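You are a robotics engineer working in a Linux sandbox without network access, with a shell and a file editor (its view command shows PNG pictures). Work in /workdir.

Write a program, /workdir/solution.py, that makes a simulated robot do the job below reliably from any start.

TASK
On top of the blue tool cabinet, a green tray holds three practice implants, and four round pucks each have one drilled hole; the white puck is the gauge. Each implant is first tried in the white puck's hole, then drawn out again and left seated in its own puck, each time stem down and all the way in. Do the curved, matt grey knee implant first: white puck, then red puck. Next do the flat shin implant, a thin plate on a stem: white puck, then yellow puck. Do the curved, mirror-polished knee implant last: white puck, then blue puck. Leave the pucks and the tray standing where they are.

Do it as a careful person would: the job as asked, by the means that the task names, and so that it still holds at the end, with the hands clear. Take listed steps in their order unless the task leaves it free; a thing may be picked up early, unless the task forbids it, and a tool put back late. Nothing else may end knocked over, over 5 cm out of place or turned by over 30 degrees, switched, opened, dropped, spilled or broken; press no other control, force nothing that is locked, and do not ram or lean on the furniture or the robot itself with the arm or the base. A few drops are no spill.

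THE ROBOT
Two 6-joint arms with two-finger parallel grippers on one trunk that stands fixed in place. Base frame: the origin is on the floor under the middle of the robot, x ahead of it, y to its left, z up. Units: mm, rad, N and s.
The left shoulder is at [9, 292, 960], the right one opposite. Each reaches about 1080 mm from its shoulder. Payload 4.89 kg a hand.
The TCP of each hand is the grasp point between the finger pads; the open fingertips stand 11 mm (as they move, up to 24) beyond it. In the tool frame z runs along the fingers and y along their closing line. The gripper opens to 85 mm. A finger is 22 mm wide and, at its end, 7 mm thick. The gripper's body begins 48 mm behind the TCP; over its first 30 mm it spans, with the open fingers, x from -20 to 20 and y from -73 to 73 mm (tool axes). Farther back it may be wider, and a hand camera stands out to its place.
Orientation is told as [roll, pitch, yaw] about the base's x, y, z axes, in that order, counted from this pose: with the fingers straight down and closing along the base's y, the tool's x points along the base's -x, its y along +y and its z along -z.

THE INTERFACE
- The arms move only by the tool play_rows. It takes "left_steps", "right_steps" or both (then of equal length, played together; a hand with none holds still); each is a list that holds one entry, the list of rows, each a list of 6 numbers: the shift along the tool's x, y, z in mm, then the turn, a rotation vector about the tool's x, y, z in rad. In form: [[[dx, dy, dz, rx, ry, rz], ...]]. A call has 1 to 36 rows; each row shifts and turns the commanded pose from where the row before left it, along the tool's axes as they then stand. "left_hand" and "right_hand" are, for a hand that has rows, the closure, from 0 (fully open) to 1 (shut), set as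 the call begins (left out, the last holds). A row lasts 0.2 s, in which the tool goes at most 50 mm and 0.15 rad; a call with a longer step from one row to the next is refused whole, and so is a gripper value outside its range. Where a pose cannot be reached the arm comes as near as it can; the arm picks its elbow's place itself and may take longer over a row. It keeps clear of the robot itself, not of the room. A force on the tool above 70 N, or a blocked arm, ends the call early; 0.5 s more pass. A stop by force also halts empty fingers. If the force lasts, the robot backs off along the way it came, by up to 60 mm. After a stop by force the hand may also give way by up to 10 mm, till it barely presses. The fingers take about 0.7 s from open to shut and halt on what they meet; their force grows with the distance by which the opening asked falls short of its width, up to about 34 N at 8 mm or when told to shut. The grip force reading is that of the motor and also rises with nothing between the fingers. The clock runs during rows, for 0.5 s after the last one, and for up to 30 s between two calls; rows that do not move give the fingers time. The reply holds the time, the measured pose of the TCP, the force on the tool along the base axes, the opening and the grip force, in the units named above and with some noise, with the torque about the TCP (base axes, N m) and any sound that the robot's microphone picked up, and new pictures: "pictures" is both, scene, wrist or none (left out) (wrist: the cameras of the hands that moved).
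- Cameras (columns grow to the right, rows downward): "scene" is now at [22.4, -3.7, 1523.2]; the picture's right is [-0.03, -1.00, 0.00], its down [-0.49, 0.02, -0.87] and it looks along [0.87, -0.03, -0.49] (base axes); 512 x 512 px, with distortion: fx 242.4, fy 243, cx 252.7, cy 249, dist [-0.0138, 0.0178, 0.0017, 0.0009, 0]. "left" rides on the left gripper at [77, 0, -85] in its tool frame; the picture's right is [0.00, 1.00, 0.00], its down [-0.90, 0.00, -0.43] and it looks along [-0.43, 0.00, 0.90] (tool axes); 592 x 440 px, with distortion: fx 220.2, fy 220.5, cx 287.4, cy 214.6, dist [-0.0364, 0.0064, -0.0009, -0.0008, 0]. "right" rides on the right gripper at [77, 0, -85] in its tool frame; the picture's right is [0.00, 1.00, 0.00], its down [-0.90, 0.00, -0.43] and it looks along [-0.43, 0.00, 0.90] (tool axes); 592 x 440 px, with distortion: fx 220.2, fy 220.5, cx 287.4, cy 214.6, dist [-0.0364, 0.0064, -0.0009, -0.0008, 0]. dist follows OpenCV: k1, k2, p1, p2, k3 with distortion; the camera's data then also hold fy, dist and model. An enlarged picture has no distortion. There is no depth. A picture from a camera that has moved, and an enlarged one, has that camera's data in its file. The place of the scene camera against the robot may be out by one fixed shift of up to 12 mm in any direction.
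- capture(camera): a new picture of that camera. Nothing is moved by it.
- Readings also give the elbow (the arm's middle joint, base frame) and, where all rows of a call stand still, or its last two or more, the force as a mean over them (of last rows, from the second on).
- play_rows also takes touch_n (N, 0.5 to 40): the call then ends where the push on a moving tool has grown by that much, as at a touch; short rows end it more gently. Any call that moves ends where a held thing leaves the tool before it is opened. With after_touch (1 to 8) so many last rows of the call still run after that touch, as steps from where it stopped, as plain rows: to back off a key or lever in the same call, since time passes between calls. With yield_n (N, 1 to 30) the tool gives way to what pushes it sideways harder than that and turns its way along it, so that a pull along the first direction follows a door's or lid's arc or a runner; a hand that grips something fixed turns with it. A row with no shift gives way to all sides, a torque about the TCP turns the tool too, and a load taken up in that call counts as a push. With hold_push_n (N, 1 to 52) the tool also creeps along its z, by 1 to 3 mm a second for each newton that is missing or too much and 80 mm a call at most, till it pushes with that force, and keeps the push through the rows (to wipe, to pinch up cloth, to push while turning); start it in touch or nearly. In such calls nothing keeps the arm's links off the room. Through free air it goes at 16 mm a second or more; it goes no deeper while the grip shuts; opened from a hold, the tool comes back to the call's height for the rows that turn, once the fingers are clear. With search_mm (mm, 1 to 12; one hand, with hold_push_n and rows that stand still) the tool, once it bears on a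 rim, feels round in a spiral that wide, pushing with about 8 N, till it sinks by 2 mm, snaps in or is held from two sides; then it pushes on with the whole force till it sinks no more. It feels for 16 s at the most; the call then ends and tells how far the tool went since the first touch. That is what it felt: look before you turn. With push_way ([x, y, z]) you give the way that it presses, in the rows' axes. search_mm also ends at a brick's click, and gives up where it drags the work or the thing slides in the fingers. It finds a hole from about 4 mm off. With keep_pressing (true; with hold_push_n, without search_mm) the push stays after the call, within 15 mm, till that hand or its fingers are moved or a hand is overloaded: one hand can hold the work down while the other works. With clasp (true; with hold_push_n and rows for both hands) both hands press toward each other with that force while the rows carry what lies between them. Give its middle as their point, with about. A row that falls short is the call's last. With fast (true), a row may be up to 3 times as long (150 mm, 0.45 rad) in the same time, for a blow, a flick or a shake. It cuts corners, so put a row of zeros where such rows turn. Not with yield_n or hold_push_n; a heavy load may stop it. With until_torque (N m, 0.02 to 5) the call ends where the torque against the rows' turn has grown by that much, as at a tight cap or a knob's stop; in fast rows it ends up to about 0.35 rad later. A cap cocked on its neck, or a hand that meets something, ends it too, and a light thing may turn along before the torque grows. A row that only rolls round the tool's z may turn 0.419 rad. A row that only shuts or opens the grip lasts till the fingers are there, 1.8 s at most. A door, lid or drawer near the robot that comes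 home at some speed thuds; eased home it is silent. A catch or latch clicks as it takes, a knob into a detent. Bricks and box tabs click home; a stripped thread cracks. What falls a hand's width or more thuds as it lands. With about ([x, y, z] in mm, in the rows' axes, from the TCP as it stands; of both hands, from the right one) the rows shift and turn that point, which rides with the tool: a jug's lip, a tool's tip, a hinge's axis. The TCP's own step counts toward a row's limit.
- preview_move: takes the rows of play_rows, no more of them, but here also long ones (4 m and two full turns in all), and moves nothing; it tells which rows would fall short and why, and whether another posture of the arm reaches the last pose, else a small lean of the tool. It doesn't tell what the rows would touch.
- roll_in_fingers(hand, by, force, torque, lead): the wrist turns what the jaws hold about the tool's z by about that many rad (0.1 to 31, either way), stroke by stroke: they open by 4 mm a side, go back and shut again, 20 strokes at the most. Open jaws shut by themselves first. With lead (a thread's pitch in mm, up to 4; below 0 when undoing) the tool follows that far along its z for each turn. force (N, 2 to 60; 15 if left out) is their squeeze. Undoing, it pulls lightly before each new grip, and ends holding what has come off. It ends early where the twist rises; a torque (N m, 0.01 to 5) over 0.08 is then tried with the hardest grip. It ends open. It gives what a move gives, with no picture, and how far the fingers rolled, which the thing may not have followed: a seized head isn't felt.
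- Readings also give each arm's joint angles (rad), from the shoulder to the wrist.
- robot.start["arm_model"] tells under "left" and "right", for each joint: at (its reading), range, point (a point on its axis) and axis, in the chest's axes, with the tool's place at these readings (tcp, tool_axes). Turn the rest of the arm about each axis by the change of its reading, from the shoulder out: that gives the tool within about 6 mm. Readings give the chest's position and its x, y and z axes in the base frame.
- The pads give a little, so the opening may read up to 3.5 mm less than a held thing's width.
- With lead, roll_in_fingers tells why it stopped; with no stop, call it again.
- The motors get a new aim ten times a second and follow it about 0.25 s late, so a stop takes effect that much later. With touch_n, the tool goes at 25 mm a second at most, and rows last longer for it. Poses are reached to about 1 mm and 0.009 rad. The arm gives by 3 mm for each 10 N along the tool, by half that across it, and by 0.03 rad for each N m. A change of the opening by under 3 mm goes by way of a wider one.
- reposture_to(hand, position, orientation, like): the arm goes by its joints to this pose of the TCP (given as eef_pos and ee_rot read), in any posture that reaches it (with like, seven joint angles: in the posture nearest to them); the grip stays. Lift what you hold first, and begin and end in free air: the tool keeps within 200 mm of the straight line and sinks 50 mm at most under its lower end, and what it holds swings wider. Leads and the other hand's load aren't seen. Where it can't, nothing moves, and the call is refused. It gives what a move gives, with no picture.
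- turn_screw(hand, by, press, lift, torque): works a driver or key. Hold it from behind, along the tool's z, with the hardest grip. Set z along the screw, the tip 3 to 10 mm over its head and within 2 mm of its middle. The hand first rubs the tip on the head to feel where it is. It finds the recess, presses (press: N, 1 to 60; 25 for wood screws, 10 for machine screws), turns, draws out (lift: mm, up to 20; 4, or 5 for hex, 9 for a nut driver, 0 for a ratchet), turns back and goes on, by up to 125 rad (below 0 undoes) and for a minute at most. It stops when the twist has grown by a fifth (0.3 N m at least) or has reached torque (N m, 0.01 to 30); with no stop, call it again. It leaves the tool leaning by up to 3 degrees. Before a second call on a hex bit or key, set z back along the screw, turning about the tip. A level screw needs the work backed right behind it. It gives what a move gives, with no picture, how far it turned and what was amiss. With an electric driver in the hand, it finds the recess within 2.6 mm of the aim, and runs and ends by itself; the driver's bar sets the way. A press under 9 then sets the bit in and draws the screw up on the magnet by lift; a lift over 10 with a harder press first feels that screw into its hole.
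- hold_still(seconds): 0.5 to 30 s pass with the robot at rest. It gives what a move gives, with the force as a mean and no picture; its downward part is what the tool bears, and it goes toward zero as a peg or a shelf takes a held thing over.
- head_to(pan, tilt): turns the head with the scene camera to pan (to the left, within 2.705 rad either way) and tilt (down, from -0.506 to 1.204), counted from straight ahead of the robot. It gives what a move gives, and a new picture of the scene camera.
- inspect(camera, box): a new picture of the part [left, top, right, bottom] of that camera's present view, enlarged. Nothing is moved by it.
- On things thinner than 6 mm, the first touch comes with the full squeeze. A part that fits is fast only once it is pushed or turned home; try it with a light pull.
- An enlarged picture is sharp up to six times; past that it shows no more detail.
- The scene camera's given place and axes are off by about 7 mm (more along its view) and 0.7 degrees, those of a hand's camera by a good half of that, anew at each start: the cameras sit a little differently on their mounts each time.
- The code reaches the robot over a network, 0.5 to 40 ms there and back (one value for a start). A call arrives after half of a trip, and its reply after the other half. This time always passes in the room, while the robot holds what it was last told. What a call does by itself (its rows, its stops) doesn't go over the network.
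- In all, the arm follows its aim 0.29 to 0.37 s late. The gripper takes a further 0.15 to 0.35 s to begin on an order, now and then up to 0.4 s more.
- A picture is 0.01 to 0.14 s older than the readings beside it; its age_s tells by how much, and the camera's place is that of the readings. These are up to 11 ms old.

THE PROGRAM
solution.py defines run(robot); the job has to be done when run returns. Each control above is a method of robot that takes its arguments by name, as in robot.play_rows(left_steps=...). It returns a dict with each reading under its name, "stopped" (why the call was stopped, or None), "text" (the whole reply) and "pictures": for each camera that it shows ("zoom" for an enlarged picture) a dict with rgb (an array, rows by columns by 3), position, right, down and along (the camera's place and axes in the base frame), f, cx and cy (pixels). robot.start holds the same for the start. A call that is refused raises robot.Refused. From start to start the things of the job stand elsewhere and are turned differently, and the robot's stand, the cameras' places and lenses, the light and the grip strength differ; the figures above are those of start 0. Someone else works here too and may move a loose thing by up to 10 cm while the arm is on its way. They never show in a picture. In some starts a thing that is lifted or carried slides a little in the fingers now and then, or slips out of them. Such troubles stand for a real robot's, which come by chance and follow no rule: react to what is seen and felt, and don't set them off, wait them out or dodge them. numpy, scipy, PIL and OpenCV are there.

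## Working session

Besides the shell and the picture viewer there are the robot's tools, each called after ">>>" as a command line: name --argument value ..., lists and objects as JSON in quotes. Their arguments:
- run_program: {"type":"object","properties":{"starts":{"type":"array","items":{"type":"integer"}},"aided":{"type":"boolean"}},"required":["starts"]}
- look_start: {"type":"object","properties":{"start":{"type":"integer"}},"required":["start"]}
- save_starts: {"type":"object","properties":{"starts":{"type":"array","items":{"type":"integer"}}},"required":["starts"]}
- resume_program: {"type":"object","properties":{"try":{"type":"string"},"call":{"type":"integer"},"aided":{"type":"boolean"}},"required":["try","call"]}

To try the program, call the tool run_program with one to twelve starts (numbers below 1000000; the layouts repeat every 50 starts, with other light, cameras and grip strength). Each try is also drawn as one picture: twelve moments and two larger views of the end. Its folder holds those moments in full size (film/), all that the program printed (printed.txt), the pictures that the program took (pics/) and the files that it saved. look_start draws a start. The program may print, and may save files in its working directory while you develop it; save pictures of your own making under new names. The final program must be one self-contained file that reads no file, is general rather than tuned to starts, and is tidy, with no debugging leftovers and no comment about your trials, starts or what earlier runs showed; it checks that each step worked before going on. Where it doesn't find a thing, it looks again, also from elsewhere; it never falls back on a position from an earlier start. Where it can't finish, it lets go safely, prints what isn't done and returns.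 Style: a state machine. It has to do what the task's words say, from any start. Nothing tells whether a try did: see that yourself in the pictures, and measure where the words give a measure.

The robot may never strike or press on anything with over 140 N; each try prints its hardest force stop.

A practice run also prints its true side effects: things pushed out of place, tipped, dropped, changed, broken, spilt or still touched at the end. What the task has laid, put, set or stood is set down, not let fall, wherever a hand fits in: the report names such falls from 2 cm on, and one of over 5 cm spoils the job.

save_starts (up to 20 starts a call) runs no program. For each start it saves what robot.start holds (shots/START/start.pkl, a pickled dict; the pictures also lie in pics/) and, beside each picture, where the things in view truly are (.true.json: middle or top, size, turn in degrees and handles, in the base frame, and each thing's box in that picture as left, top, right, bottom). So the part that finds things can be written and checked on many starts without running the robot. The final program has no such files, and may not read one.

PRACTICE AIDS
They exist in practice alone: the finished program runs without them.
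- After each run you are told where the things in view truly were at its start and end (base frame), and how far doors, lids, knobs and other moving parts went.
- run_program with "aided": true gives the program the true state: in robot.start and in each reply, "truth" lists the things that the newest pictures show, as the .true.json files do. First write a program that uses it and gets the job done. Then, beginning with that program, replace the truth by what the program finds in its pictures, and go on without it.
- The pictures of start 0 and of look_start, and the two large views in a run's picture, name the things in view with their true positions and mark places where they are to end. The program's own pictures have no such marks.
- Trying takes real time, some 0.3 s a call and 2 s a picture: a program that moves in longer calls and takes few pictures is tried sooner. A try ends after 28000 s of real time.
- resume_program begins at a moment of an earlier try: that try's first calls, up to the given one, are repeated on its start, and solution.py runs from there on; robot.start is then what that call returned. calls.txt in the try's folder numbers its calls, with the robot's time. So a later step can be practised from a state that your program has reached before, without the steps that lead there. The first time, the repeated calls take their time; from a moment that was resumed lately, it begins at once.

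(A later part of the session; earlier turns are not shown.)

```bash
cd /workdir; cat src/d_solid.py src/e_fit.py src/f_find.py
```

```text
# ---------------------------------------------------------------- shapes

HOLE_DEPTH = 26.0
PUCK_HOLES = [(0, 0, 20)]
TRAY_HOLES = [(x, y, 8) for x in (-42.5, 42.5) for y in (-85, 0, 85)]


def passage(points, eye, low, high):
    """The way from each point to the eye, and the distances along it at which it enters and leaves a box."""
    way = unit(eye - points) + 1e-9
    ends = np.stack([(low - points) / way, (high - points) / way])
    return way, np.maximum(ends.min(0).max(-1), 0), np.minimum(ends.max(0).min(-1), np.linalg.norm(eye - points, axis=-1))


class Solid:
    """A body made of tubes, each a grid of rings [along, round, xyz] that is closed at both ends."""

    def __init__(self, tubes, cell=0.5, spacing=2.0, creases=True):
        edges, skin = [], []
        for tube in tubes:
            tube = np.concatenate([tube[:1] * 0 + tube[0].mean(0), tube, tube[:1] * 0 + tube[-1].mean(0)])
            beside = np.roll(tube, -1, 1)
            faces = np.cross(beside[1:] - tube[:-1], tube[1:] - beside[:-1])
            faces = unit(faces * np.sign(np.sum(faces * (tube[:-1] + beside[1:] - 2 * tube.mean((0, 1))))))
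            for group in ((tube[1:-1], beside[1:-1], faces[:-1], faces[1:]),
                          (tube[:-1], tube[1:], faces, np.roll(faces, 1, 1))):
                edges.append(np.stack(group, 2).reshape(-1, 4, 3))
            skin.append(np.stack([tube[:-1], beside[:-1], tube[1:], beside[1:]], 2).reshape(-1, 4, 3))
        a, b, n1, n2 = np.concatenate(edges).transpose(1, 0, 2)
        length = np.linalg.norm(b - a, axis=1)
        count = np.ceil(length / spacing - 1e-6).astype(int) * (np.sum(n1 * n2, 1) < 0.99999)
        which = np.repeat(np.arange(len(a)), count)
        share = (np.arange(len(which)) - np.repeat(np.cumsum(count) - count, count) + 0.5) / count[which]
        self.points = a[which] + (b - a)[which] * share[:, None]
        self.spans = (b - a)[which] / count[which, None]
        self.n1, self.n2 = n1[which], n2[which]
        self.sharp = creases & (np.sum(self.n1 * self.n2, 1) < 0.6)
        self.fill(np.concatenate(skin), cell)

    def fill(self, quads, cell):
        self.cell, self.low = cell, quads.min((0, 1)) - 2 * cell
        self.high = quads.max((0, 1)) + 2 * cell
        self.middle, self.radius = (self.low + self.high) / 2, np.linalg.norm(self.high - self.low) / 2
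        filled = np.zeros(np.ceil((self.high - self.low) / cell).astype(int) + 1, bool)
        sides = [np.maximum(np.linalg.norm(quads[:, k] - quads[:, 0], axis=1),
                            np.linalg.norm(quads[:, 3] - quads[:, 3 - k], axis=1)) for k in (1, 2)]
        counts = 2 ** np.ceil(np.log2(np.array(sides).T / (0.6 * cell) + 2)).astype(int)
        for nu, nv in np.unique(counts, axis=0):
            u, v = (w.ravel() for w in np.meshgrid(np.linspace(0, 1, nu), np.linspace(0, 1, nv)))
            blend = np.stack([(1 - u) * (1 - v), u * (1 - v), (1 - u) * v, u * v], 1)
            dots = blend @ quads[np.all(counts == (nu, nv), 1)]
            filled[tuple(np.rint((dots.reshape(-1, 3) - self.low) / cell).astype(int).T)] = True
        self.filled = ndimage.binary_fill_holes(filled)
        dots = np.argwhere(filled) * cell + self.low
        self.skin = dots[np.unique(np.floor((dots - self.low) / 2) @ (1e6, 1e3, 1), return_index=True)[1]]
        self.centre = self.skin.mean(0)

    def holds(self, points):
        index = np.rint((points - self.low) / self.cell).astype(int)
        index = np.clip(index, 0, np.array(self.filled.shape) - 1)
        return self.filled[index[..., 0], index[..., 1], index[..., 2]]

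    def hides(self, points, eye):
        """Whether the body stands between the points and the eye (both in its own frame)."""
        way, near, far = passage(points, eye, self.low, self.high)
        hidden, passes = np.zeros(len(points), bool), near < far
        if passes.any():
            along = np.linspace(near[passes], far[passes], 40).T
            hidden[passes] = self.holds(points[passes, None] + way[passes, None] * along[..., None]).any(1)
        return hidden

    def edges(self, eye):
        """Samples of the outlines and creases that the eye sees: points, directions across them, lengths."""
        rays = unit(self.points - eye)
        s1, s2 = np.sum(self.n1 * rays, 1), np.sum(self.n2 * rays, 1)
        rim = s1 * s2 < 0
        index = np.flatnonzero(rim | (self.sharp & (s1 < 0) & (s2 < 0)))
        across = np.cross(self.spans[index], rays[index])
        length, outward, rim = np.linalg.norm(across, axis=1), unit(self.n1[index] + self.n2[index]), rim[index]
        across = unit(across * np.sign(np.sum(across * outward, 1) + 1e-9)[:, None])
        beside = self.points[index] + np.where(rim[:, None], across, outward) * 2.2 * self.cell
        seen = ~self.hides(beside, eye) & (length > 0.15)
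        seen &= ~(rim & self.holds(beside + rays[index] * 4 * self.cell))
        return self.points[index[seen]], across[seen], length[seen]


def lathe(profile, at=(0, 0), sides=32):
    angle = np.arange(sides) * 2 * np.pi / sides
    return np.array([np.c_[at[0] + r * np.cos(angle), at[1] + r * np.sin(angle), np.full(sides, z)] for r, z in profile])


def prism(outline, levels):
    return np.array([np.c_[outline, np.full(len(outline), z)] for z in levels])


def block(low, high):
    corners = [(low[0], low[1]), (high[0], low[1]), (high[0], high[1]), (low[0], high[1])]
    return prism(np.array(corners, float), (low[2], high[2]))


def knee_solid():
    """The knee implant: a C-shaped shell round the y axis, notched toward -x, its stem's tip at the origin."""
    first, last, notch = np.radians([-103.7, 117.1, -14.6])
    tail = np.array([0, 0.4, 1.3, 3, 5.5, 9]) / 28
    angles = np.r_[first + tail, np.radians([-74, -66, -58, -50, -42]), notch - np.array([6, 3.6, 1.8, 0.6, 0]) / 28,
                   np.radians(np.linspace(-9, 90, 12)), last - tail[::-1]]
    arc, rings = np.linspace(0, np.pi / 2, 5), []
    for angle in angles:
        from_end = min(angle - first, last - angle) * 28
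        corner = (6.6 if angle < 0 else 8.8) * (1 - np.sqrt(1 - (1 - min(from_end / 9, 1)) ** 2))
        cleft = np.sqrt(1 - (1 - np.clip((notch - angle) * 28 / 9, 0, 1)) ** 2)
        inner, outer = 8.7 * cleft + corner * (angle < 0), 29.87 - corner
        lining = min(19.4 / max(np.cos(angle), 0.1), 21.8 / max(abs(np.sin(angle)), 0.1),
                     20.3 / max(np.cos(abs(angle) - np.pi / 4), 0.1))
        scale = min(1, (outer - inner) / 15)
        shoulder, lip = 6.9 * scale, 6.2 * cleft * scale + 0.5
        y = np.r_[outer - shoulder * (1 - np.cos(arc)), np.linspace(outer - shoulder, inner + lip, 7)[1:-1],
                  inner + lip * (1 - np.cos(arc[::-1]))]
        drop = np.r_[2.57 * (1 - np.sin(arc)), np.zeros(5), 1.6 * cleft * (1 - np.sin(arc[::-1]))]
        radius = 28.66 - 2 * np.exp(-(y / 9.5) ** 2) - drop - 1.07 * (1 - min(from_end / 6, 1)) ** 2
        y, radius = np.r_[inner, outer, y], np.r_[lining, lining, np.maximum(radius, lining + 0.3)]
        rings.append(np.c_[radius * np.sin(angle), y, 49.12 + radius * np.cos(angle)])
    stem = lathe([(5, 0), (6, 1), (6, 56.3), (9.6, 66.5), (9.6, 69)], sides=24)
    solid = Solid([np.array(rings), np.array(rings) * (1, -1, 1), stem])
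    solid.spans[(np.abs(solid.points[:, 1]) < 0.05) & (np.abs(solid.spans[:, 1]) < 0.05) & (solid.points[:, 2] > 30)] = 0
    return solid


def shin_solid():
    """The shin implant: a kidney-shaped plate, notched toward -x, its stem's tip at the origin."""
    angle = np.linspace(0, 2 * np.pi, 48, endpoint=False)
    y = 34.7 * np.sign(np.sin(angle)) * np.abs(np.sin(angle)) ** 0.9
    x = np.maximum(23.3 * np.sign(np.cos(angle)) * np.abs(np.cos(angle)) ** 0.9, -15 - 0.36 * np.abs(y))
    outline = np.c_[x, y]
    along = unit(np.roll(outline, -1, 0) - np.roll(outline, 1, 0))
    recess = outline + 2.3 * along[:, ::-1] * (-1, 1)
    plate = np.concatenate([prism(outline, (46.5, 52)), prism(recess, (52, 50.6))])
    fin = np.array([block((3, -1.3, 34.8), (6, 1.3, 34.8))[0], block((3, -1.3, 46.5), (21.3, 1.3, 46.5))[0]])
    stem = lathe([(5, 0), (6, 1), (6, 34), (8.4, 44), (8.4, 46)], sides=24)
    return Solid([plate, stem, upright((0, 0, 0), 1.83)(fin), upright((0, 0, 0), -1.83)(fin)])


def puck_solid():
    profile = [(44.6, 0), (46, 1.4), (46, 18.6), (44.6, 20), (16, 20), (16, 45.1), (15.1, 46), (7.9, 46), (6.9, 45), (6.9, 20)]
    return Solid([lathe(profile, sides=48)], creases=False)


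def tray_solid():
    basin = [block((-87.5 + inset, -130 + inset, z), (87.5 - inset, 130 - inset, z))[0]
             for inset, z in ((0, 0), (0, 26.3), (5.8, 26.3), (5.8, 8))]
    boss = [(13.8, 7), (13.8, 33.2), (13, 34), (8.2, 34), (7.2, 33), (7.2, 8)]
    return Solid([np.array(basin)] + [lathe(boss, hole[:2], 24) for hole in TRAY_HOLES], cell=1.0, spacing=3.0)


def fingertip(opening):
    """How far the fingertips stand beyond the TCP."""
    return 11 + 0.91 * (np.sqrt(57 ** 2 - (opening / 2 - 4.5) ** 2) - 42.5)


def hand_boxes(opening):
    """The gripper as boxes [low corner, high corner] in the tool's frame."""
    half, tip = opening / 2, fingertip(opening)
    boxes = [((-20, -38, -100), (20, 38, -48)), ((-38, -38, -150), (38, 38, -85)), ((-60, -22, -135), (95, 22, -87))]
    for x, near, far, back, front in ((11, half, half + 7.5, tip - 38, tip), (8, half, half + 14, tip - 38, tip - 6),
                                      (14, half - 3, half + 31, tip - 56, tip - 38),
                                      (20, 0, max(half + 31, 64), -84, tip - 52)):
        boxes += [((-x, near, back), (x, far, front)), ((-x, -far, back), (x, -near, front))]
    return np.array(boxes, float)


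@functools.cache
def hand_points(opening):
    """Points on the edges of the gripper's boxes, and on their middle lines."""
    points = []
    for low, high in hand_boxes(opening):
        for axis in range(3):
            counts = [int((high - low)[k] / 7) + 2 if k == axis else 3 for k in range(3)]
            points += itertools.product(*map(np.linspace, low, high, counts))
    return np.unique(np.round(points, 1), axis=0)


# ---------------------------------------------------------------- fitting shapes to pictures

MOUNT_SLACK = (4, 4, 4, 0.01, 0.01, 0.01)


class Thing:
    """A loose thing; an implant that stands in a hole knows its holder."""

    def __init__(self, name, solid, colour=None, holes=(), grips=(), rests=()):
        self.name, self.solid, self.colour = name, solid, colour
        self.holes, self.grips, self.rests = holes, grips, rests
        self.pose, self.holder, self.bad_grips = None, None, []

    @property
    def middle(self):
        return self.pose(self.solid.middle)

    @property
    def surface(self):
        return self.pose(self.solid.skin[::5])

    def hides(self, points, eye):
        to_own = self.pose.inverse()
        return self.solid.hides(to_own(points), to_own(eye))

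    def edges(self, view, scene):
        """The edge samples that the view should show, as Solid.edges gives them but in the base frame."""
        points, across, length = self.solid.edges(self.pose.inverse()(view.pose.p))
        points, across = self.pose(points), across @ self.pose.R.T
        seen = view.shows(points)
        for other in scene:
            if other is not self and other.pose and seen.any():
                seen[seen] = ~other.hides(points[seen] + unit(view.pose.p - points[seen]) * 2, view.pose.p)
        return points[seen], across[seen], length[seen]

    def agreement(self, views, scene, tolerance=0.5):
        """The share of its edges that the views bear out."""
        found, total = 0.0, 20.0
        for view in views:
            points, across, length = self.edges(view, scene)
            if len(points):
                reach = max(tolerance, 1.3 * view.grain(self.middle))
                offset, weight = view.nearest_edges(points, across, reach)
                found += np.sum(length * weight * np.exp(-(offset / reach) ** 4))
                total += length.sum()
        return found / total

    def fit(self, views, scene, slack, reaches, frame=None, arm=None):
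        """Moves the pose till its edges lie on those in the views, and returns their agreement.

        The slack tells how far it may be out, along and about the frame's axes; the reaches how far
        edges are looked for, round by round. With an arm, that camera's mount is fitted as well.
        """
        frame, expected, mount = frame or Pose(self.middle), self.pose, arm and arm.mount_error
        stiffness = np.diag(np.r_[slack, MOUNT_SLACK if arm else ()] ** -2.0)
        moved = np.zeros(len(stiffness))
        for reach in reaches:
            slopes, offsets, weights, widths = [], [], [], []
            for view in views:
                points, across, length = self.edges(view, scene)
                if len(points):
                    width = max(reach, view.grain(self.middle))
                    offset, weight = view.nearest_edges(points, across, width)
                    lever = points - frame(moved[:3])
                    slope = [across @ frame.R, np.cross(lever, across) @ frame.R]
                    if arm:
                        slope += [-across @ view.pose.R, -np.cross(points - view.pose.p, across) @ view.pose.R]
                    slopes.append(np.hstack(slope))
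                    offsets.append(offset)
                    weights.append(weight * length / (0.4 + width ** 2))
                    widths.append(np.full(len(offset), 0.6 * width))
            if not slopes:
                return 0.0
            slope, offset, weight, width = map(np.concatenate, (slopes, offsets, weights, widths))
            step = np.zeros(len(moved))
            for _ in range(4):
                trust = weight / (1 + ((offset - slope @ step) / width) ** 2)
                step = np.linalg.solve(slope.T @ (slope * trust[:, None]) + stiffness,
                                       slope.T @ (trust * offset) - stiffness @ moved)
            moved += step
            self.pose = expected.nudged(np.r_[frame.R @ moved[:3], frame.R @ moved[3:6]], frame.p)
            if arm:
                arm.mount_error = mount @ Pose(moved[6:9], turn(moved[9:]))
                for view in views:
                    view.pose = view.told @ arm.mount_error
        return self.agreement(views, scene)


# ---------------------------------------------------------------- finding things

CABINET_HEIGHT = 960.0
CABINET_SIZE = np.array([460.0, 675.0])
MAP_LOW, MAP_HIGH = np.array([250.0, -660.0]), np.array([1150.0, 660.0])
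HUES = {"red": (0, 11, 80), "yellow": (25, 9, 100), "green": (77, 17, 45), "blue": (107, 9, 65)}


class ColourMap:
    """A picture laid flat on a plane a little over the mat, seen from above."""

    CELL = 3.0

    def __init__(self, view, level):
        self.view, self.level = view, level
        x, y = np.meshgrid(*(np.arange(a, b, self.CELL) for a, b in zip(MAP_LOW, MAP_HIGH)), indexing="ij")
        self.places = np.stack([x, y, np.full(x.shape, level + 15)], -1)
        flat = view.sample(cv2.GaussianBlur(view.rgb, (0, 0), 0.7), view.project(self.places))
        hue, saturation, value = cv2.cvtColor(flat, cv2.COLOR_RGB2HSV).astype(int).transpose(2, 0, 1)
        masks = {colour: (np.abs((hue - middle + 90) % 180 - 90) <= spread) & (saturation > least) & (value > 30)
                 for colour, (middle, spread, least) in HUES.items()}
        masks.update(white=(saturation < 65) & (value > 115), dark=(saturation < 65) & (value < 95))
        seen = view.shows(self.places)
        self.masks = {colour: np.float32(mask & seen) for colour, mask in masks.items()}

    def cover(self, colour, footprint, scale=1.0):
        """For each place, the share of a convex footprint, laid there and scaled, that has the colour."""
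        hull = cv2.convexHull(np.float32(footprint[:, 1::-1] / self.CELL))[:, 0]
        middle = (hull.min(0) + hull.max(0)) / 2
        cells = np.rint(np.clip(middle + (hull - middle) * scale, -140, 140)).astype(np.int32)
        half = np.abs(cells).max()
        kernel = cv2.fillConvexPoly(np.zeros((2 * half + 1,) * 2, np.float32), cells + half, 1)
        return cv2.filter2D(self.masks[colour], -1, kernel / kernel.sum(), borderType=cv2.BORDER_CONSTANT)

    def peak(self, score):
        return self.places[np.unravel_index(score.argmax(), score.shape)]

    def cabinet(self):
        """The low and high corner of the cabinet's top, a dark mat inside a blue rim; None if it isn't seen."""
        corners = np.array(list(itertools.product((-0.5, 0.5), repeat=2))) * CABINET_SIZE
        rim = self.cover("blue", corners, 1.02) * 1.02 ** 2 - self.cover("blue", corners, 0.96) * 0.96 ** 2
        score = np.minimum(rim / 0.12, 1) * self.cover("dark", corners)
        return self.peak(score)[:2] + corners[[0, 3]] if score.max() > 0.12 else None

    def likely_poses(self, thing, top):
        """Where patches of the thing's colour and size lie on the cabinet's top, the best first."""
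        def match(footprint):
            return 2 * (self.cover(thing.colour, footprint) - self.cover(thing.colour, footprint, 1.41))

        skin = thing.solid.skin[::7]
        rough = match(skin) * np.all((self.places[..., :2] > top[0] + 15) & (self.places[..., :2] < top[1] - 15), -1)
        for _ in range(3):
            if rough.max() < 0.25:
                return
            near, found = self.peak(rough), []
            around = np.linalg.norm(self.places - near, axis=-1) < thing.solid.radius
            for yaw in np.arange(-0.5, 0.5, 1 / 24) * np.pi if len(thing.holes) > 1 else [0.0]:
                pixels = self.view.project(upright(near, yaw).at_height(self.level)(skin))
                score = match(self.view.on_level(pixels, near[2]) - near) * around
                found.append((score.max(), upright(self.peak(score), yaw).at_height(self.level)))
            yield max(found, key=lambda pair: pair[0])[1]
            rough[around] = 0


def seated_poses(implant, holder, hole, views, scene):
    """The best fit of the implant to the views if it stands in that hole: its agreement and pose."""
    trial, scored = Thing(implant.name, implant.solid), []
    for yaw in np.arange(24) * np.pi / 12:
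        trial.pose = holder.pose @ upright(hole, yaw)
        scored.append((trial.agreement(views, scene, 2.0), trial.pose))
    fitted = []
    for _, trial.pose in sorted(scored, key=lambda pair: -pair[0])[:3]:
        fitted.append((trial.fit(views, scene, (1, 1, 0.5, 0.02, 0.02, 0.3), (3, 2, 1.5, 1, 0.6), Pose(trial.pose.p)), trial.pose))
    return max(fitted, key=lambda pair: pair[0])


def glitter(knee, views):
    """How much fine detail a knee's outer face shows: much if it mirrors the room, little if it is matt."""
    angle, y = (v.ravel() for v in np.meshgrid(np.linspace(-1.2, 1.2, 50), np.r_[-23:-12, 13:24]))
    normals = np.c_[np.sin(angle), 0 * y, np.cos(angle)]
    points, detail = knee.pose(28.6 * normals + np.c_[0 * y, y, 0 * y + 49]), []
    for view in views:
        seen = view.shows(points) & (np.sum(normals @ knee.pose.R.T * unit(view.pose.p - points), 1) > 0.45)
        fine = view.tones - cv2.GaussianBlur(view.tones, (0, 0), 1.2 / view.grain(knee.middle))
        detail += list(np.linalg.norm(view.sample(fine, view.project(points)), axis=-1).ravel()[seen])
    return np.mean(detail)


# ---------------------------------------------------------------- finding an implant that lies anyhow

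def stray_metal(view, scene, top, level):
    """A mask of the bare metal on the cabinet's top that no known thing accounts for."""
    def paint(points, value):
        if np.all(view.depth(points) > 10):
            cv2.fillConvexPoly(free, cv2.convexHull(np.clip(view.project(points), -3000, 3000).astype(np.int32)), value)

    rows, columns = np.indices(view.size[::-1])[:, ::4, ::4]
    pixels = np.c_[columns.ravel(), rows.ravel()]
    places = view.on_level(pixels, level + 15)
    free = np.all((places[:, :2] > top[0] + 12) & (places[:, :2] < top[1] - 12), 1) & (view.depth(places) > 0)
    free = cv2.resize(np.uint8(free).reshape(rows.shape), view.size, interpolation=cv2.INTER_NEAREST)
    for thing in scene:
        if thing.pose and thing.colour in (None, "white"):
            paint(thing.middle + 1.06 * (thing.surface - thing.middle), 0)
    for box in view.hand[1] if view.hand else ():
        paint(view.hand[0].inverse()(list(itertools.product(*(box + [[-2], [2]]).T))), 0)
    _, saturation, value = cv2.split(cv2.cvtColor(cv2.GaussianBlur(view.rgb, (0, 0), 0.8), cv2.COLOR_RGB2HSV))
    grey = (free > 0) & (saturation < 55)
    mat = np.clip(np.percentile(value[grey], 30), 35, 75) if grey.any() else 255
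    return np.float32(grey & (value > 1.5 * mat + 12))


def metal_places(views, masks, places):
    """For each place, how much stray metal the views show round it."""
    shares = []
    for view, mask in zip(views, masks):
        blurred = cv2.GaussianBlur(mask, (0, 0), 16 / max(np.median(view.grain(places)), 0.2))
        shares.append(view.sample(blurred, view.project(places)) * view.shows(places))
    return np.mean(np.sqrt(shares), 0) ** 2


def spread_directions(count):
    z = 1 - (2 * np.arange(count) + 1) / count
    angle = np.arange(count) * np.pi * (3 - np.sqrt(5))
    return np.c_[np.sqrt(1 - z * z) * np.cos(angle), np.sqrt(1 - z * z) * np.sin(angle), z]


@functools.cache
def all_turns():
    """Orientations about eight degrees apart."""
    tilts = [Rotation.align_vectors([way], [UP])[0].as_matrix() for way in spread_directions(560)]
    return np.array([tilt @ turn(UP * yaw) for tilt in tilts for yaw in np.arange(36) * np.pi / 18])


@functools.cache
def outlines(solid):
    """Directions all round a solid, and evenly spread samples of the edges seen from each."""
    ways, samples = spread_directions(500), []
    for way in ways:
        points, across, length = solid.edges(solid.centre + 220 * way)
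        picks = np.searchsorted(np.cumsum(length), (np.arange(56) + 0.5) / 56 * length.sum())
        samples.append((points[picks] - solid.centre, across[picks]))
    return ways, np.float32(samples)


def edge_patches(view, centre, shifts):
    """Round the centre, at 1.5 mm a cell: the evidence for an edge in eight directions, at each shift."""
    span = (np.arange(336) - 167.5) * 0.5
    sight = unit(centre - view.pose.p)
    right = unit(np.cross(view.pose.R[:, 1], sight))
    axes = np.array([right, np.cross(sight, right)])
    plane = centre + np.stack(np.meshgrid(span, span), -1) @ axes
    tones = cv2.GaussianBlur(view.sample(view.tones, view.project(plane)), (0, 0), 0.7)
    dx, dy = (cv2.Sobel(tones, -1, *order, scale=1 / 4) for order in ((1, 0), (0, 1)))
    xx, xy, yy = (cv2.GaussianBlur(np.sum(a * b, -1), (0, 0), 1.5) for a, b in ((dx, dx), (dx, dy), (dy, dy)))
    evidence = []
    for angle in np.arange(8) * np.pi / 4:
        strength = np.maximum((xx - yy) * np.cos(angle) + 2 * xy * np.sin(angle), 0) / (xx + yy + 0.008)
        spread = cv2.dilate(np.float32(strength ** 3), cv2.getStructuringElement(cv2.MORPH_ELLIPSE, (7, 7)))
        evidence.append(cv2.GaussianBlur(spread, (0, 0), 2.5)[1::3, 1::3])
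    evidence = np.uint8(255 * np.maximum(evidence - 0.6 * np.mean(evidence, 0), 0))
    cells = np.rint(shifts @ axes.T / 3).astype(int)
    steps, which = np.unique(cells, axis=0, return_inverse=True)
    patches = np.stack([np.roll(evidence, (-2 * down, -2 * across), (1, 2)) for across, down in steps], -1)
    return sight, axes, patches, which.ravel()


def matching_poses(solid, views, centre, turns, count):
    """The poses near the centre whose outlines best match the edges in the views."""
    shifts = np.array([s for s in itertools.product(range(-18, 19, 3), repeat=3) if np.linalg.norm(s) < 20])
    ways, samples = outlines(solid)
    prepared = [(view, *edge_patches(view, centre, shifts)) for view in views]
    scores, places = [], []
    for chunk in np.array_split(np.float32(turns), len(turns) // 1000 + 1):
        total = 0
        for view, sight, axes, patches, which in prepared:
            points, across = samples[np.argmax(-sight @ chunk @ ways.T, 1)].transpose(1, 0, 2, 3)
            to_view = (np.float32([*axes, sight]) @ chunk).transpose(0, 2, 1)
            points, across, distance = points @ to_view, across @ to_view, np.linalg.norm(centre - view.pose.p)
            cells = np.rint(points[..., :2] * (distance / (distance + points[..., 2:])) / 1.5 + 55.5).astype(int).clip(0, 111)
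            direction = np.rint(np.arctan2(across[..., 1], across[..., 0]) * 8 / np.pi).astype(int) % 8
            total = total + patches[direction, cells[..., 1], cells[..., 0]].sum(1, dtype=np.uint16)[:, which]
        scores += list(total.max(1))
        places += list(centre + shifts[total.argmax(1)])
    poses = []
    for index in np.argsort(scores)[::-1]:
        pose = Pose(places[index] - turns[index] @ solid.centre, turns[index])
        if all(pose.gap(other)[1] > 0.25 for other in poses):
            poses.append(pose)
            if len(poses) == count:
                break
    return poses


def best_pose(implant, views, scene, poses, slack, frame=None):
    """Fits the implant from each of the poses, and returns the best agreement and its pose."""
    trial, scene = Thing(implant.name, implant.solid), [thing for thing in scene if thing is not implant]
    for reaches, others, keep in (((4, 3, 2, 1.2), [], 6), ((2, 1.5, 1, 0.7, 0.5), scene, 1)):
        fits = [(trial.fit(views, others, slack, reaches, frame), trial.pose) for trial.pose in poses]
        fits = sorted(fits, key=lambda pair: -pair[0])[:keep]
        poses = [pose for _, pose in fits]
    return fits[0]
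```

```bash
cd /workdir; cat src/g_plan.py; cat dev.py; cat e8.py
```

```text
# ---------------------------------------------------------------- grips

X, Y = np.eye(3)[:2]
STANDOFF = 60.0
BEST_LEAN = 0.45
# How an implant may be laid on the mat: a cost, and its tilt from upright as a rotation vector.
KNEE_RESTS = [(0, (np.pi / 2, 0, 0)), (0, (-np.pi / 2, 0, 0)), (4, (np.pi, 0, 0))]
SHIN_RESTS = [(0, (0, -1.23, 0)), (0, (0, 1.23, 0)), (0.4, (0, -1.42, 0)), (0.4, (0, 1.42, 0)), (4, (np.pi, 0, 0))]


class Grip:
    """A way to hold an implant: the tool's pose in the implant's frame, the width there, the opening before."""

    def __init__(self, contact, closing, way_in, width, bite, room, cost):
        axes = np.array([np.cross(closing, way_in), closing, way_in]).T
        self.tool = Pose(contact + way_in * (bite - fingertip(width)), axes)
        self.width, self.gape, self.cost = width, min(width + room, FULL_OPENING), cost

    def resembles(self, other):
        return self.width == other.width and self.tool.R[:, 2] @ other.tool.R[:, 2] > 0.95

    def is_free(self, solid):
        """Whether the open hand can come in along its fingers without meeting the implant."""
        points, boxes = self.tool.inverse()(solid.skin[::3])[:, None], hand_boxes(self.gape)
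        within = np.all((points[..., :2] > boxes[:, 0, :2] - 1) & (points[..., :2] < boxes[:, 1, :2] + 1), -1)
        return not np.any(within & (points[..., 2] < boxes[:, 1, 2] + 4))


def grips_about(contact, closing, width, cost, bites):
    """Grips at one pair of contacts, from all round the closing line."""
    grips = []
    for lean, side, (bite, room, extra) in itertools.product(
            np.arange(-20, 22) * 0.15, (1, -1), ((bites[0], 24, 0), (bites[0], 12, 0.5), (bites[1], 24, 0.4), (bites[1], 12, 0.9))):
        way_in = np.sin(lean) * np.cross(closing, UP) - np.cos(lean) * UP
        grips.append(Grip(np.array(contact, float), side * closing, way_in, width, bite, room, cost + extra))
    return grips


def stem_grips(height):
    return [grip for yaw in np.arange(12) * np.pi / 12
            for grip in grips_about((0, 0, height), turn(UP * yaw) @ X, 12, 1.0, (18, 10))]


def knee_grips():
    grips = stem_grips(13)
    for angle in np.radians([0, -30, 30, -60, 60, -88, 90]):
        grips += grips_about((23.5 * np.sin(angle), 0, 49 + 23.5 * np.cos(angle)), Y, 60, abs(angle), (20, 11))
    for y in (-14, 14):
        grips += grips_about((0, y, 49), X, 57, 1.0, (18, 9))
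    return grips


def shin_grips():
    grips = stem_grips(13) + grips_about((0, 0, 49), Y, 69, 1.0, (14, 7))
    for y, cost in ((0, 0), (-10, 0.6), (10, 0.6)):
        grips += grips_about((0.4, y, 49), X, 43, cost, (15, 8))
    return grips


def aiming_cost(solid, tool):
    """How ill a hold suits putting the stem in a hole under the eye of the hand's own camera."""
    lean, eye = np.arccos(np.clip(-tool.R[2, 2], -1, 1)), tool(CAMERA_MOUNT.p)
    tip = np.array([[0, 0, 0], [0, 0, 7]]) + 8 * unit(eye * (1, 1, 0))
    if lean > 1.15 or eye[2] < 30 or solid.hides(tip, eye).any():
        return np.inf
    return 1.5 * abs(lean - BEST_LEAN) + 0.2 * (eye[0] > 50)


# ---------------------------------------------------------------- planning moves

HEADROOM = 14.0


class Terrain:
    """The heights of the cabinet's top, its rim, the wall behind it and the things on it."""

    CELL = 2.0

    def __init__(self, top, level, things):
        self.top, self.level, self.things = top, level, things
        heights = np.full(((MAP_HIGH - MAP_LOW) / self.CELL).astype(int), level, np.float32)
        (front, right), (back, left) = self.cells(top)
        heights[:, :right - 30] = heights[:, left + 30:] = level + 200
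        heights[front - 5:back + 5, right - 30:left + 30] = level + 22
        heights[front + 10:back - 10, right + 10:left - 10] = level
        heights[back - 4:] = level + 1000
        for thing in things:
            skin = thing.pose(thing.solid.skin)
            np.maximum.at(heights, tuple(self.cells(skin).T), skin[:, 2].astype(np.float32))
        self.tight, self.wide = (cv2.dilate(heights, cv2.getStructuringElement(cv2.MORPH_ELLIPSE, (k, k))) for k in (3, 9))

    def cells(self, points):
        return ((np.clip(points[:, :2], MAP_LOW, MAP_HIGH - 1) - MAP_LOW) / self.CELL).astype(int)

    def crowding(self, points):
        """A cost for how near the points come to anything; infinite where they touch."""
        cells = tuple(self.cells(points).T)
        if np.min(points[:, 2] - self.tight[cells]) < 1.5:
            return np.inf
        return float(np.clip(1 - np.min(points[:, 2] - self.wide[cells]) / 4, 0, 1)) * 0.7

    def free_places(self):
        """The roomiest places on the mat, each with a cost."""
        room, places = cv2.distanceTransform(np.uint8(self.tight < self.level + 2), cv2.DIST_L2, 5) * self.CELL, []
        room[:self.cells(self.top)[0, 0] + 10] = 0
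        while len(places) < 4 and room.max() > 48:
            row, column = np.unravel_index(room.argmax(), room.shape)
            places.append((max(0, 110 - room.max()) / 80, np.r_[MAP_LOW + np.array([row, column]) * self.CELL, self.level]))
            cv2.circle(room, (int(column), int(row)), 40, 0, -1)
        return places

    def tallest(self, start, end):
        """The top of the tallest thing that is near the line between two places, or may be put there."""
        line = np.linspace(start[:2], end[:2], 12)
        near = [thing for thing in self.things if np.linalg.norm(line - thing.middle[:2], axis=1).min() < 140 + thing.solid.radius]
        return max([self.level + 46] + [thing.surface[:, 2].max() for thing in near])

    def route(self, arm, joints, start, end, body, margin=0.14):
        """Poses that take the body (points in the tool's frame) over everything to the end, and the joints there."""
        floor, middle = self.tallest(start.p, end.p) + HEADROOM, (start.p + end.p) / 2

        def lack(pose):
            return max(0.0, floor - pose(body)[:, 2].min())

        for by_way_of in ([], [Pose(middle, leaning(0.3, heading(middle - arm.shoulder)))]):
            corners = [pose.raised(lack(pose)) for pose in [start] + by_way_of + [end]]
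            dip = max(lack(a.toward(b, share)) for a, b in zip(corners, corners[1:]) for share in (0.25, 0.5, 0.75))
            poses = [pose.raised(dip) for pose in corners] + [end]
            course = arm.chain.follow(joints, start, poses, margin)
            if course and all(self.crowding(arm.chain.wrist_points(q)) < np.inf for q in course):
                return poses, course[-1]
        return None

    def best_goal(self, arm, joints, start, tool, width, goals, body, limit=np.inf):
        """The cheapest goal (cost, pose of the implant) to which a hold can take it from the start, or None."""
        options = []
        for cost, goal in goals:
            end = goal @ tool
            options.append((cost + arm.strain(end) + 0.1 * start.gap(end)[1], goal, end))
        options.sort(key=lambda option: option[0])
        best, tries = None, 0
        for cost, goal, end in options:
            if cost >= limit or tries == 6:
                break
            cost += self.crowding(sweep(end, width, min(width + 16, FULL_OPENING)))
            if cost < limit:
                tries += 1
                way = self.route(arm, joints, start, end, body)
                if way and arm.chain.follow(way[1], end, [backed_off(end)]):
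                    best, limit = (cost, goal), cost
        return best

    def best_grasp(self, arms, implant, goals, aimed):
        """The cheapest arm and grip that take the implant to one of the goals, or None."""
        options = []
        for grip in implant.grips:
            if (implant.pose.R @ grip.tool.R[:, 2])[2] < -0.2:
                pose = implant.pose @ grip.tool
                cost = grip.cost + sum(grip.resembles(bad) for bad in implant.bad_grips)
                cost += aiming_cost(implant.solid, grip.tool) if aimed else 0
                if cost < np.inf:
                    cost += self.crowding(sweep(pose, grip.width, grip.gape))
                    options += [(cost + arm.strain(pose) + 0.05 * arm.parked, arm, grip, pose) for arm in arms]
        best, limit = None, np.inf
        for cost, arm, grip, pose in sorted(options, key=lambda option: option[0]):
            if cost >= limit:
                break
            if not grip.is_free(implant.solid):
                continue
            way = self.route(arm, arm.joints, arm.pose, backed_off(pose), hand_points(grip.gape))
            course = way and arm.chain.follow(way[1], backed_off(pose), [pose])
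            if course:
                body = np.vstack([hand_points(grip.width), grip.tool.inverse()(implant.solid.skin[::5])])
                found = self.best_goal(arm, course[-1], pose, grip.tool, grip.width, goals, body, limit - cost)
                if found:
                    best, limit = (arm, grip), cost + found[0]
        return best


def backed_off(tool, distance=STANDOFF):
    return tool.shifted(-distance * tool.R[:, 2])


def sweep(tool, width, gape):
    """Points of the hand as it comes in along its fingers and closes."""
    return np.vstack([tool(hand_points(width))] + [backed_off(tool, back)(hand_points(gape)) for back in (0, 12, 30)])


def viewpoint(target, distance, slant, yaw):
    """The tool's pose that has its camera look at the target, slant off the vertical, toward the heading yaw."""
    axes = leaning(slant - CAMERA_TILT, yaw)
    return Pose(target - axes @ (distance * CAMERA_MOUNT.R[:, 2] + CAMERA_MOUNT.p), axes)


import pickle, builtins, time as _time, traceback, os
_T0=_time.process_time(); _N=[0]; _REC=[]; _NOW=[0]
np.set_printoptions(precision=3,suppress=True,linewidth=200,legacy='1.25')
def log(*a):
    with open('log.txt','a') as f: builtins.print(*a,*( ['  [call %d t %.0f cpu %.0f]'%(len(_REC),_NOW[0],_time.process_time()-_T0)] if a[0] in('==','!!') else []),file=f)
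def show(name,views,things,scene):
    for v in views:
        im=(255*(v.rgb/255)**.75).astype(np.uint8)
        for t in things:
            if t.pose:
                for x,y in v.project(t.edges(v,scene)[0]): cv2.circle(im,(int(x*16),int(y*16)),9,(255,0,0),-1,cv2.LINE_AA,4)
        _N[0]+=1; n='v%03d_%s.jpg'%(_N[0],name.replace(' ','_')); cv2.imwrite(n,im[...,::-1])
        with open('log.txt','rb+') as f: f.seek(-1,2); f.write((' <%d>\n'%_N[0]).encode())
def keep_case(job,views,place):
    if os.environ.get('REPLAY'): return
    pickle.dump(dict(name=job.implant.name,place=place,top=job.top,level=job.level,things={t.name:t.pose and (t.pose.p,t.pose.R) for t in job.things},side=job.arm.side,puck=job.puck.name,
      views=[dict(pic=dict(position=v.told.p,right=v.told.R[:,0],down=v.told.R[:,1],along=v.told.R[:,2],f=v.f[0],fy=v.f[1],cx=v.centre[0],cy=v.centre[1],rgb=v.rgb),err=(job.arm.mount_error.p,job.arm.mount_error.R)) for v in views]),open('case%03d.pkl'%_N[0],'wb'))
def _pack(r):
    r=dict(r); r['pictures']={k:dict(p,rgb=cv2.imencode('.png',p['rgb'])[1]) for k,p in (r.get('pictures') or {}).items()}; return r
class _Rec:
    def __init__(s,robot): s._r=robot; s.start=robot.start; s.Refused=robot.Refused
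    def __getattr__(s,n):
        def call(**k):
            try: r=getattr(s._r,n)(**k)
            except s.Refused as e: _REC.append((n,k,str(e))); raise
            _REC.append((n,k,_pack(r))); _NOW[0]=r.get('time',_NOW[0]); return r
        return call
_run=run
def run(robot):
    log('start')
    try: _run(_Rec(robot))
    except Exception: log('CRASH',traceback.format_exc()); print('CRASH')
    finally:
        log('==','end')
        if not os.environ.get('REPLAY'): pickle.dump((_pack(robot.start),_REC),open('rec.pkl','wb'))
# recovery test: lets each implant fall once on purpose, somewhere on its way (dev only)
_rng=np.random.default_rng(); _carry=Job.carry
def carry(self):
    done=self.__dict__.setdefault('_dropped',{}); name=self.implant.name
    want=done.setdefault(name,['white','white','own'][_rng.integers(3)])
    if want and (want=='white')==(self.steps[0][1]=='white') and self.choose_goal(self.seats()):
        done[name]=None; share=float(np.clip(_rng.uniform(-0.15,1.15),0,1))
        end=self.tool_at(HOLE_DEPTH+36); mid=self.arm.aim.toward(end,share).at_height(max(end.p[2],self.arm.aim.p[2])+(15 if 0<share<1 else 0)).shifted(np.r_[_rng.normal(0,2,2),0])
        if self.travel(mid):
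            log('   TEST DROP',name,round(share,2),self.implant.pose.p.round(0)); self.arm.grip(85); self.arm.play([STILL]*8); self.hold=None
            raise Dropped('test drop')
    return _carry(self)
Job.carry=carry
```

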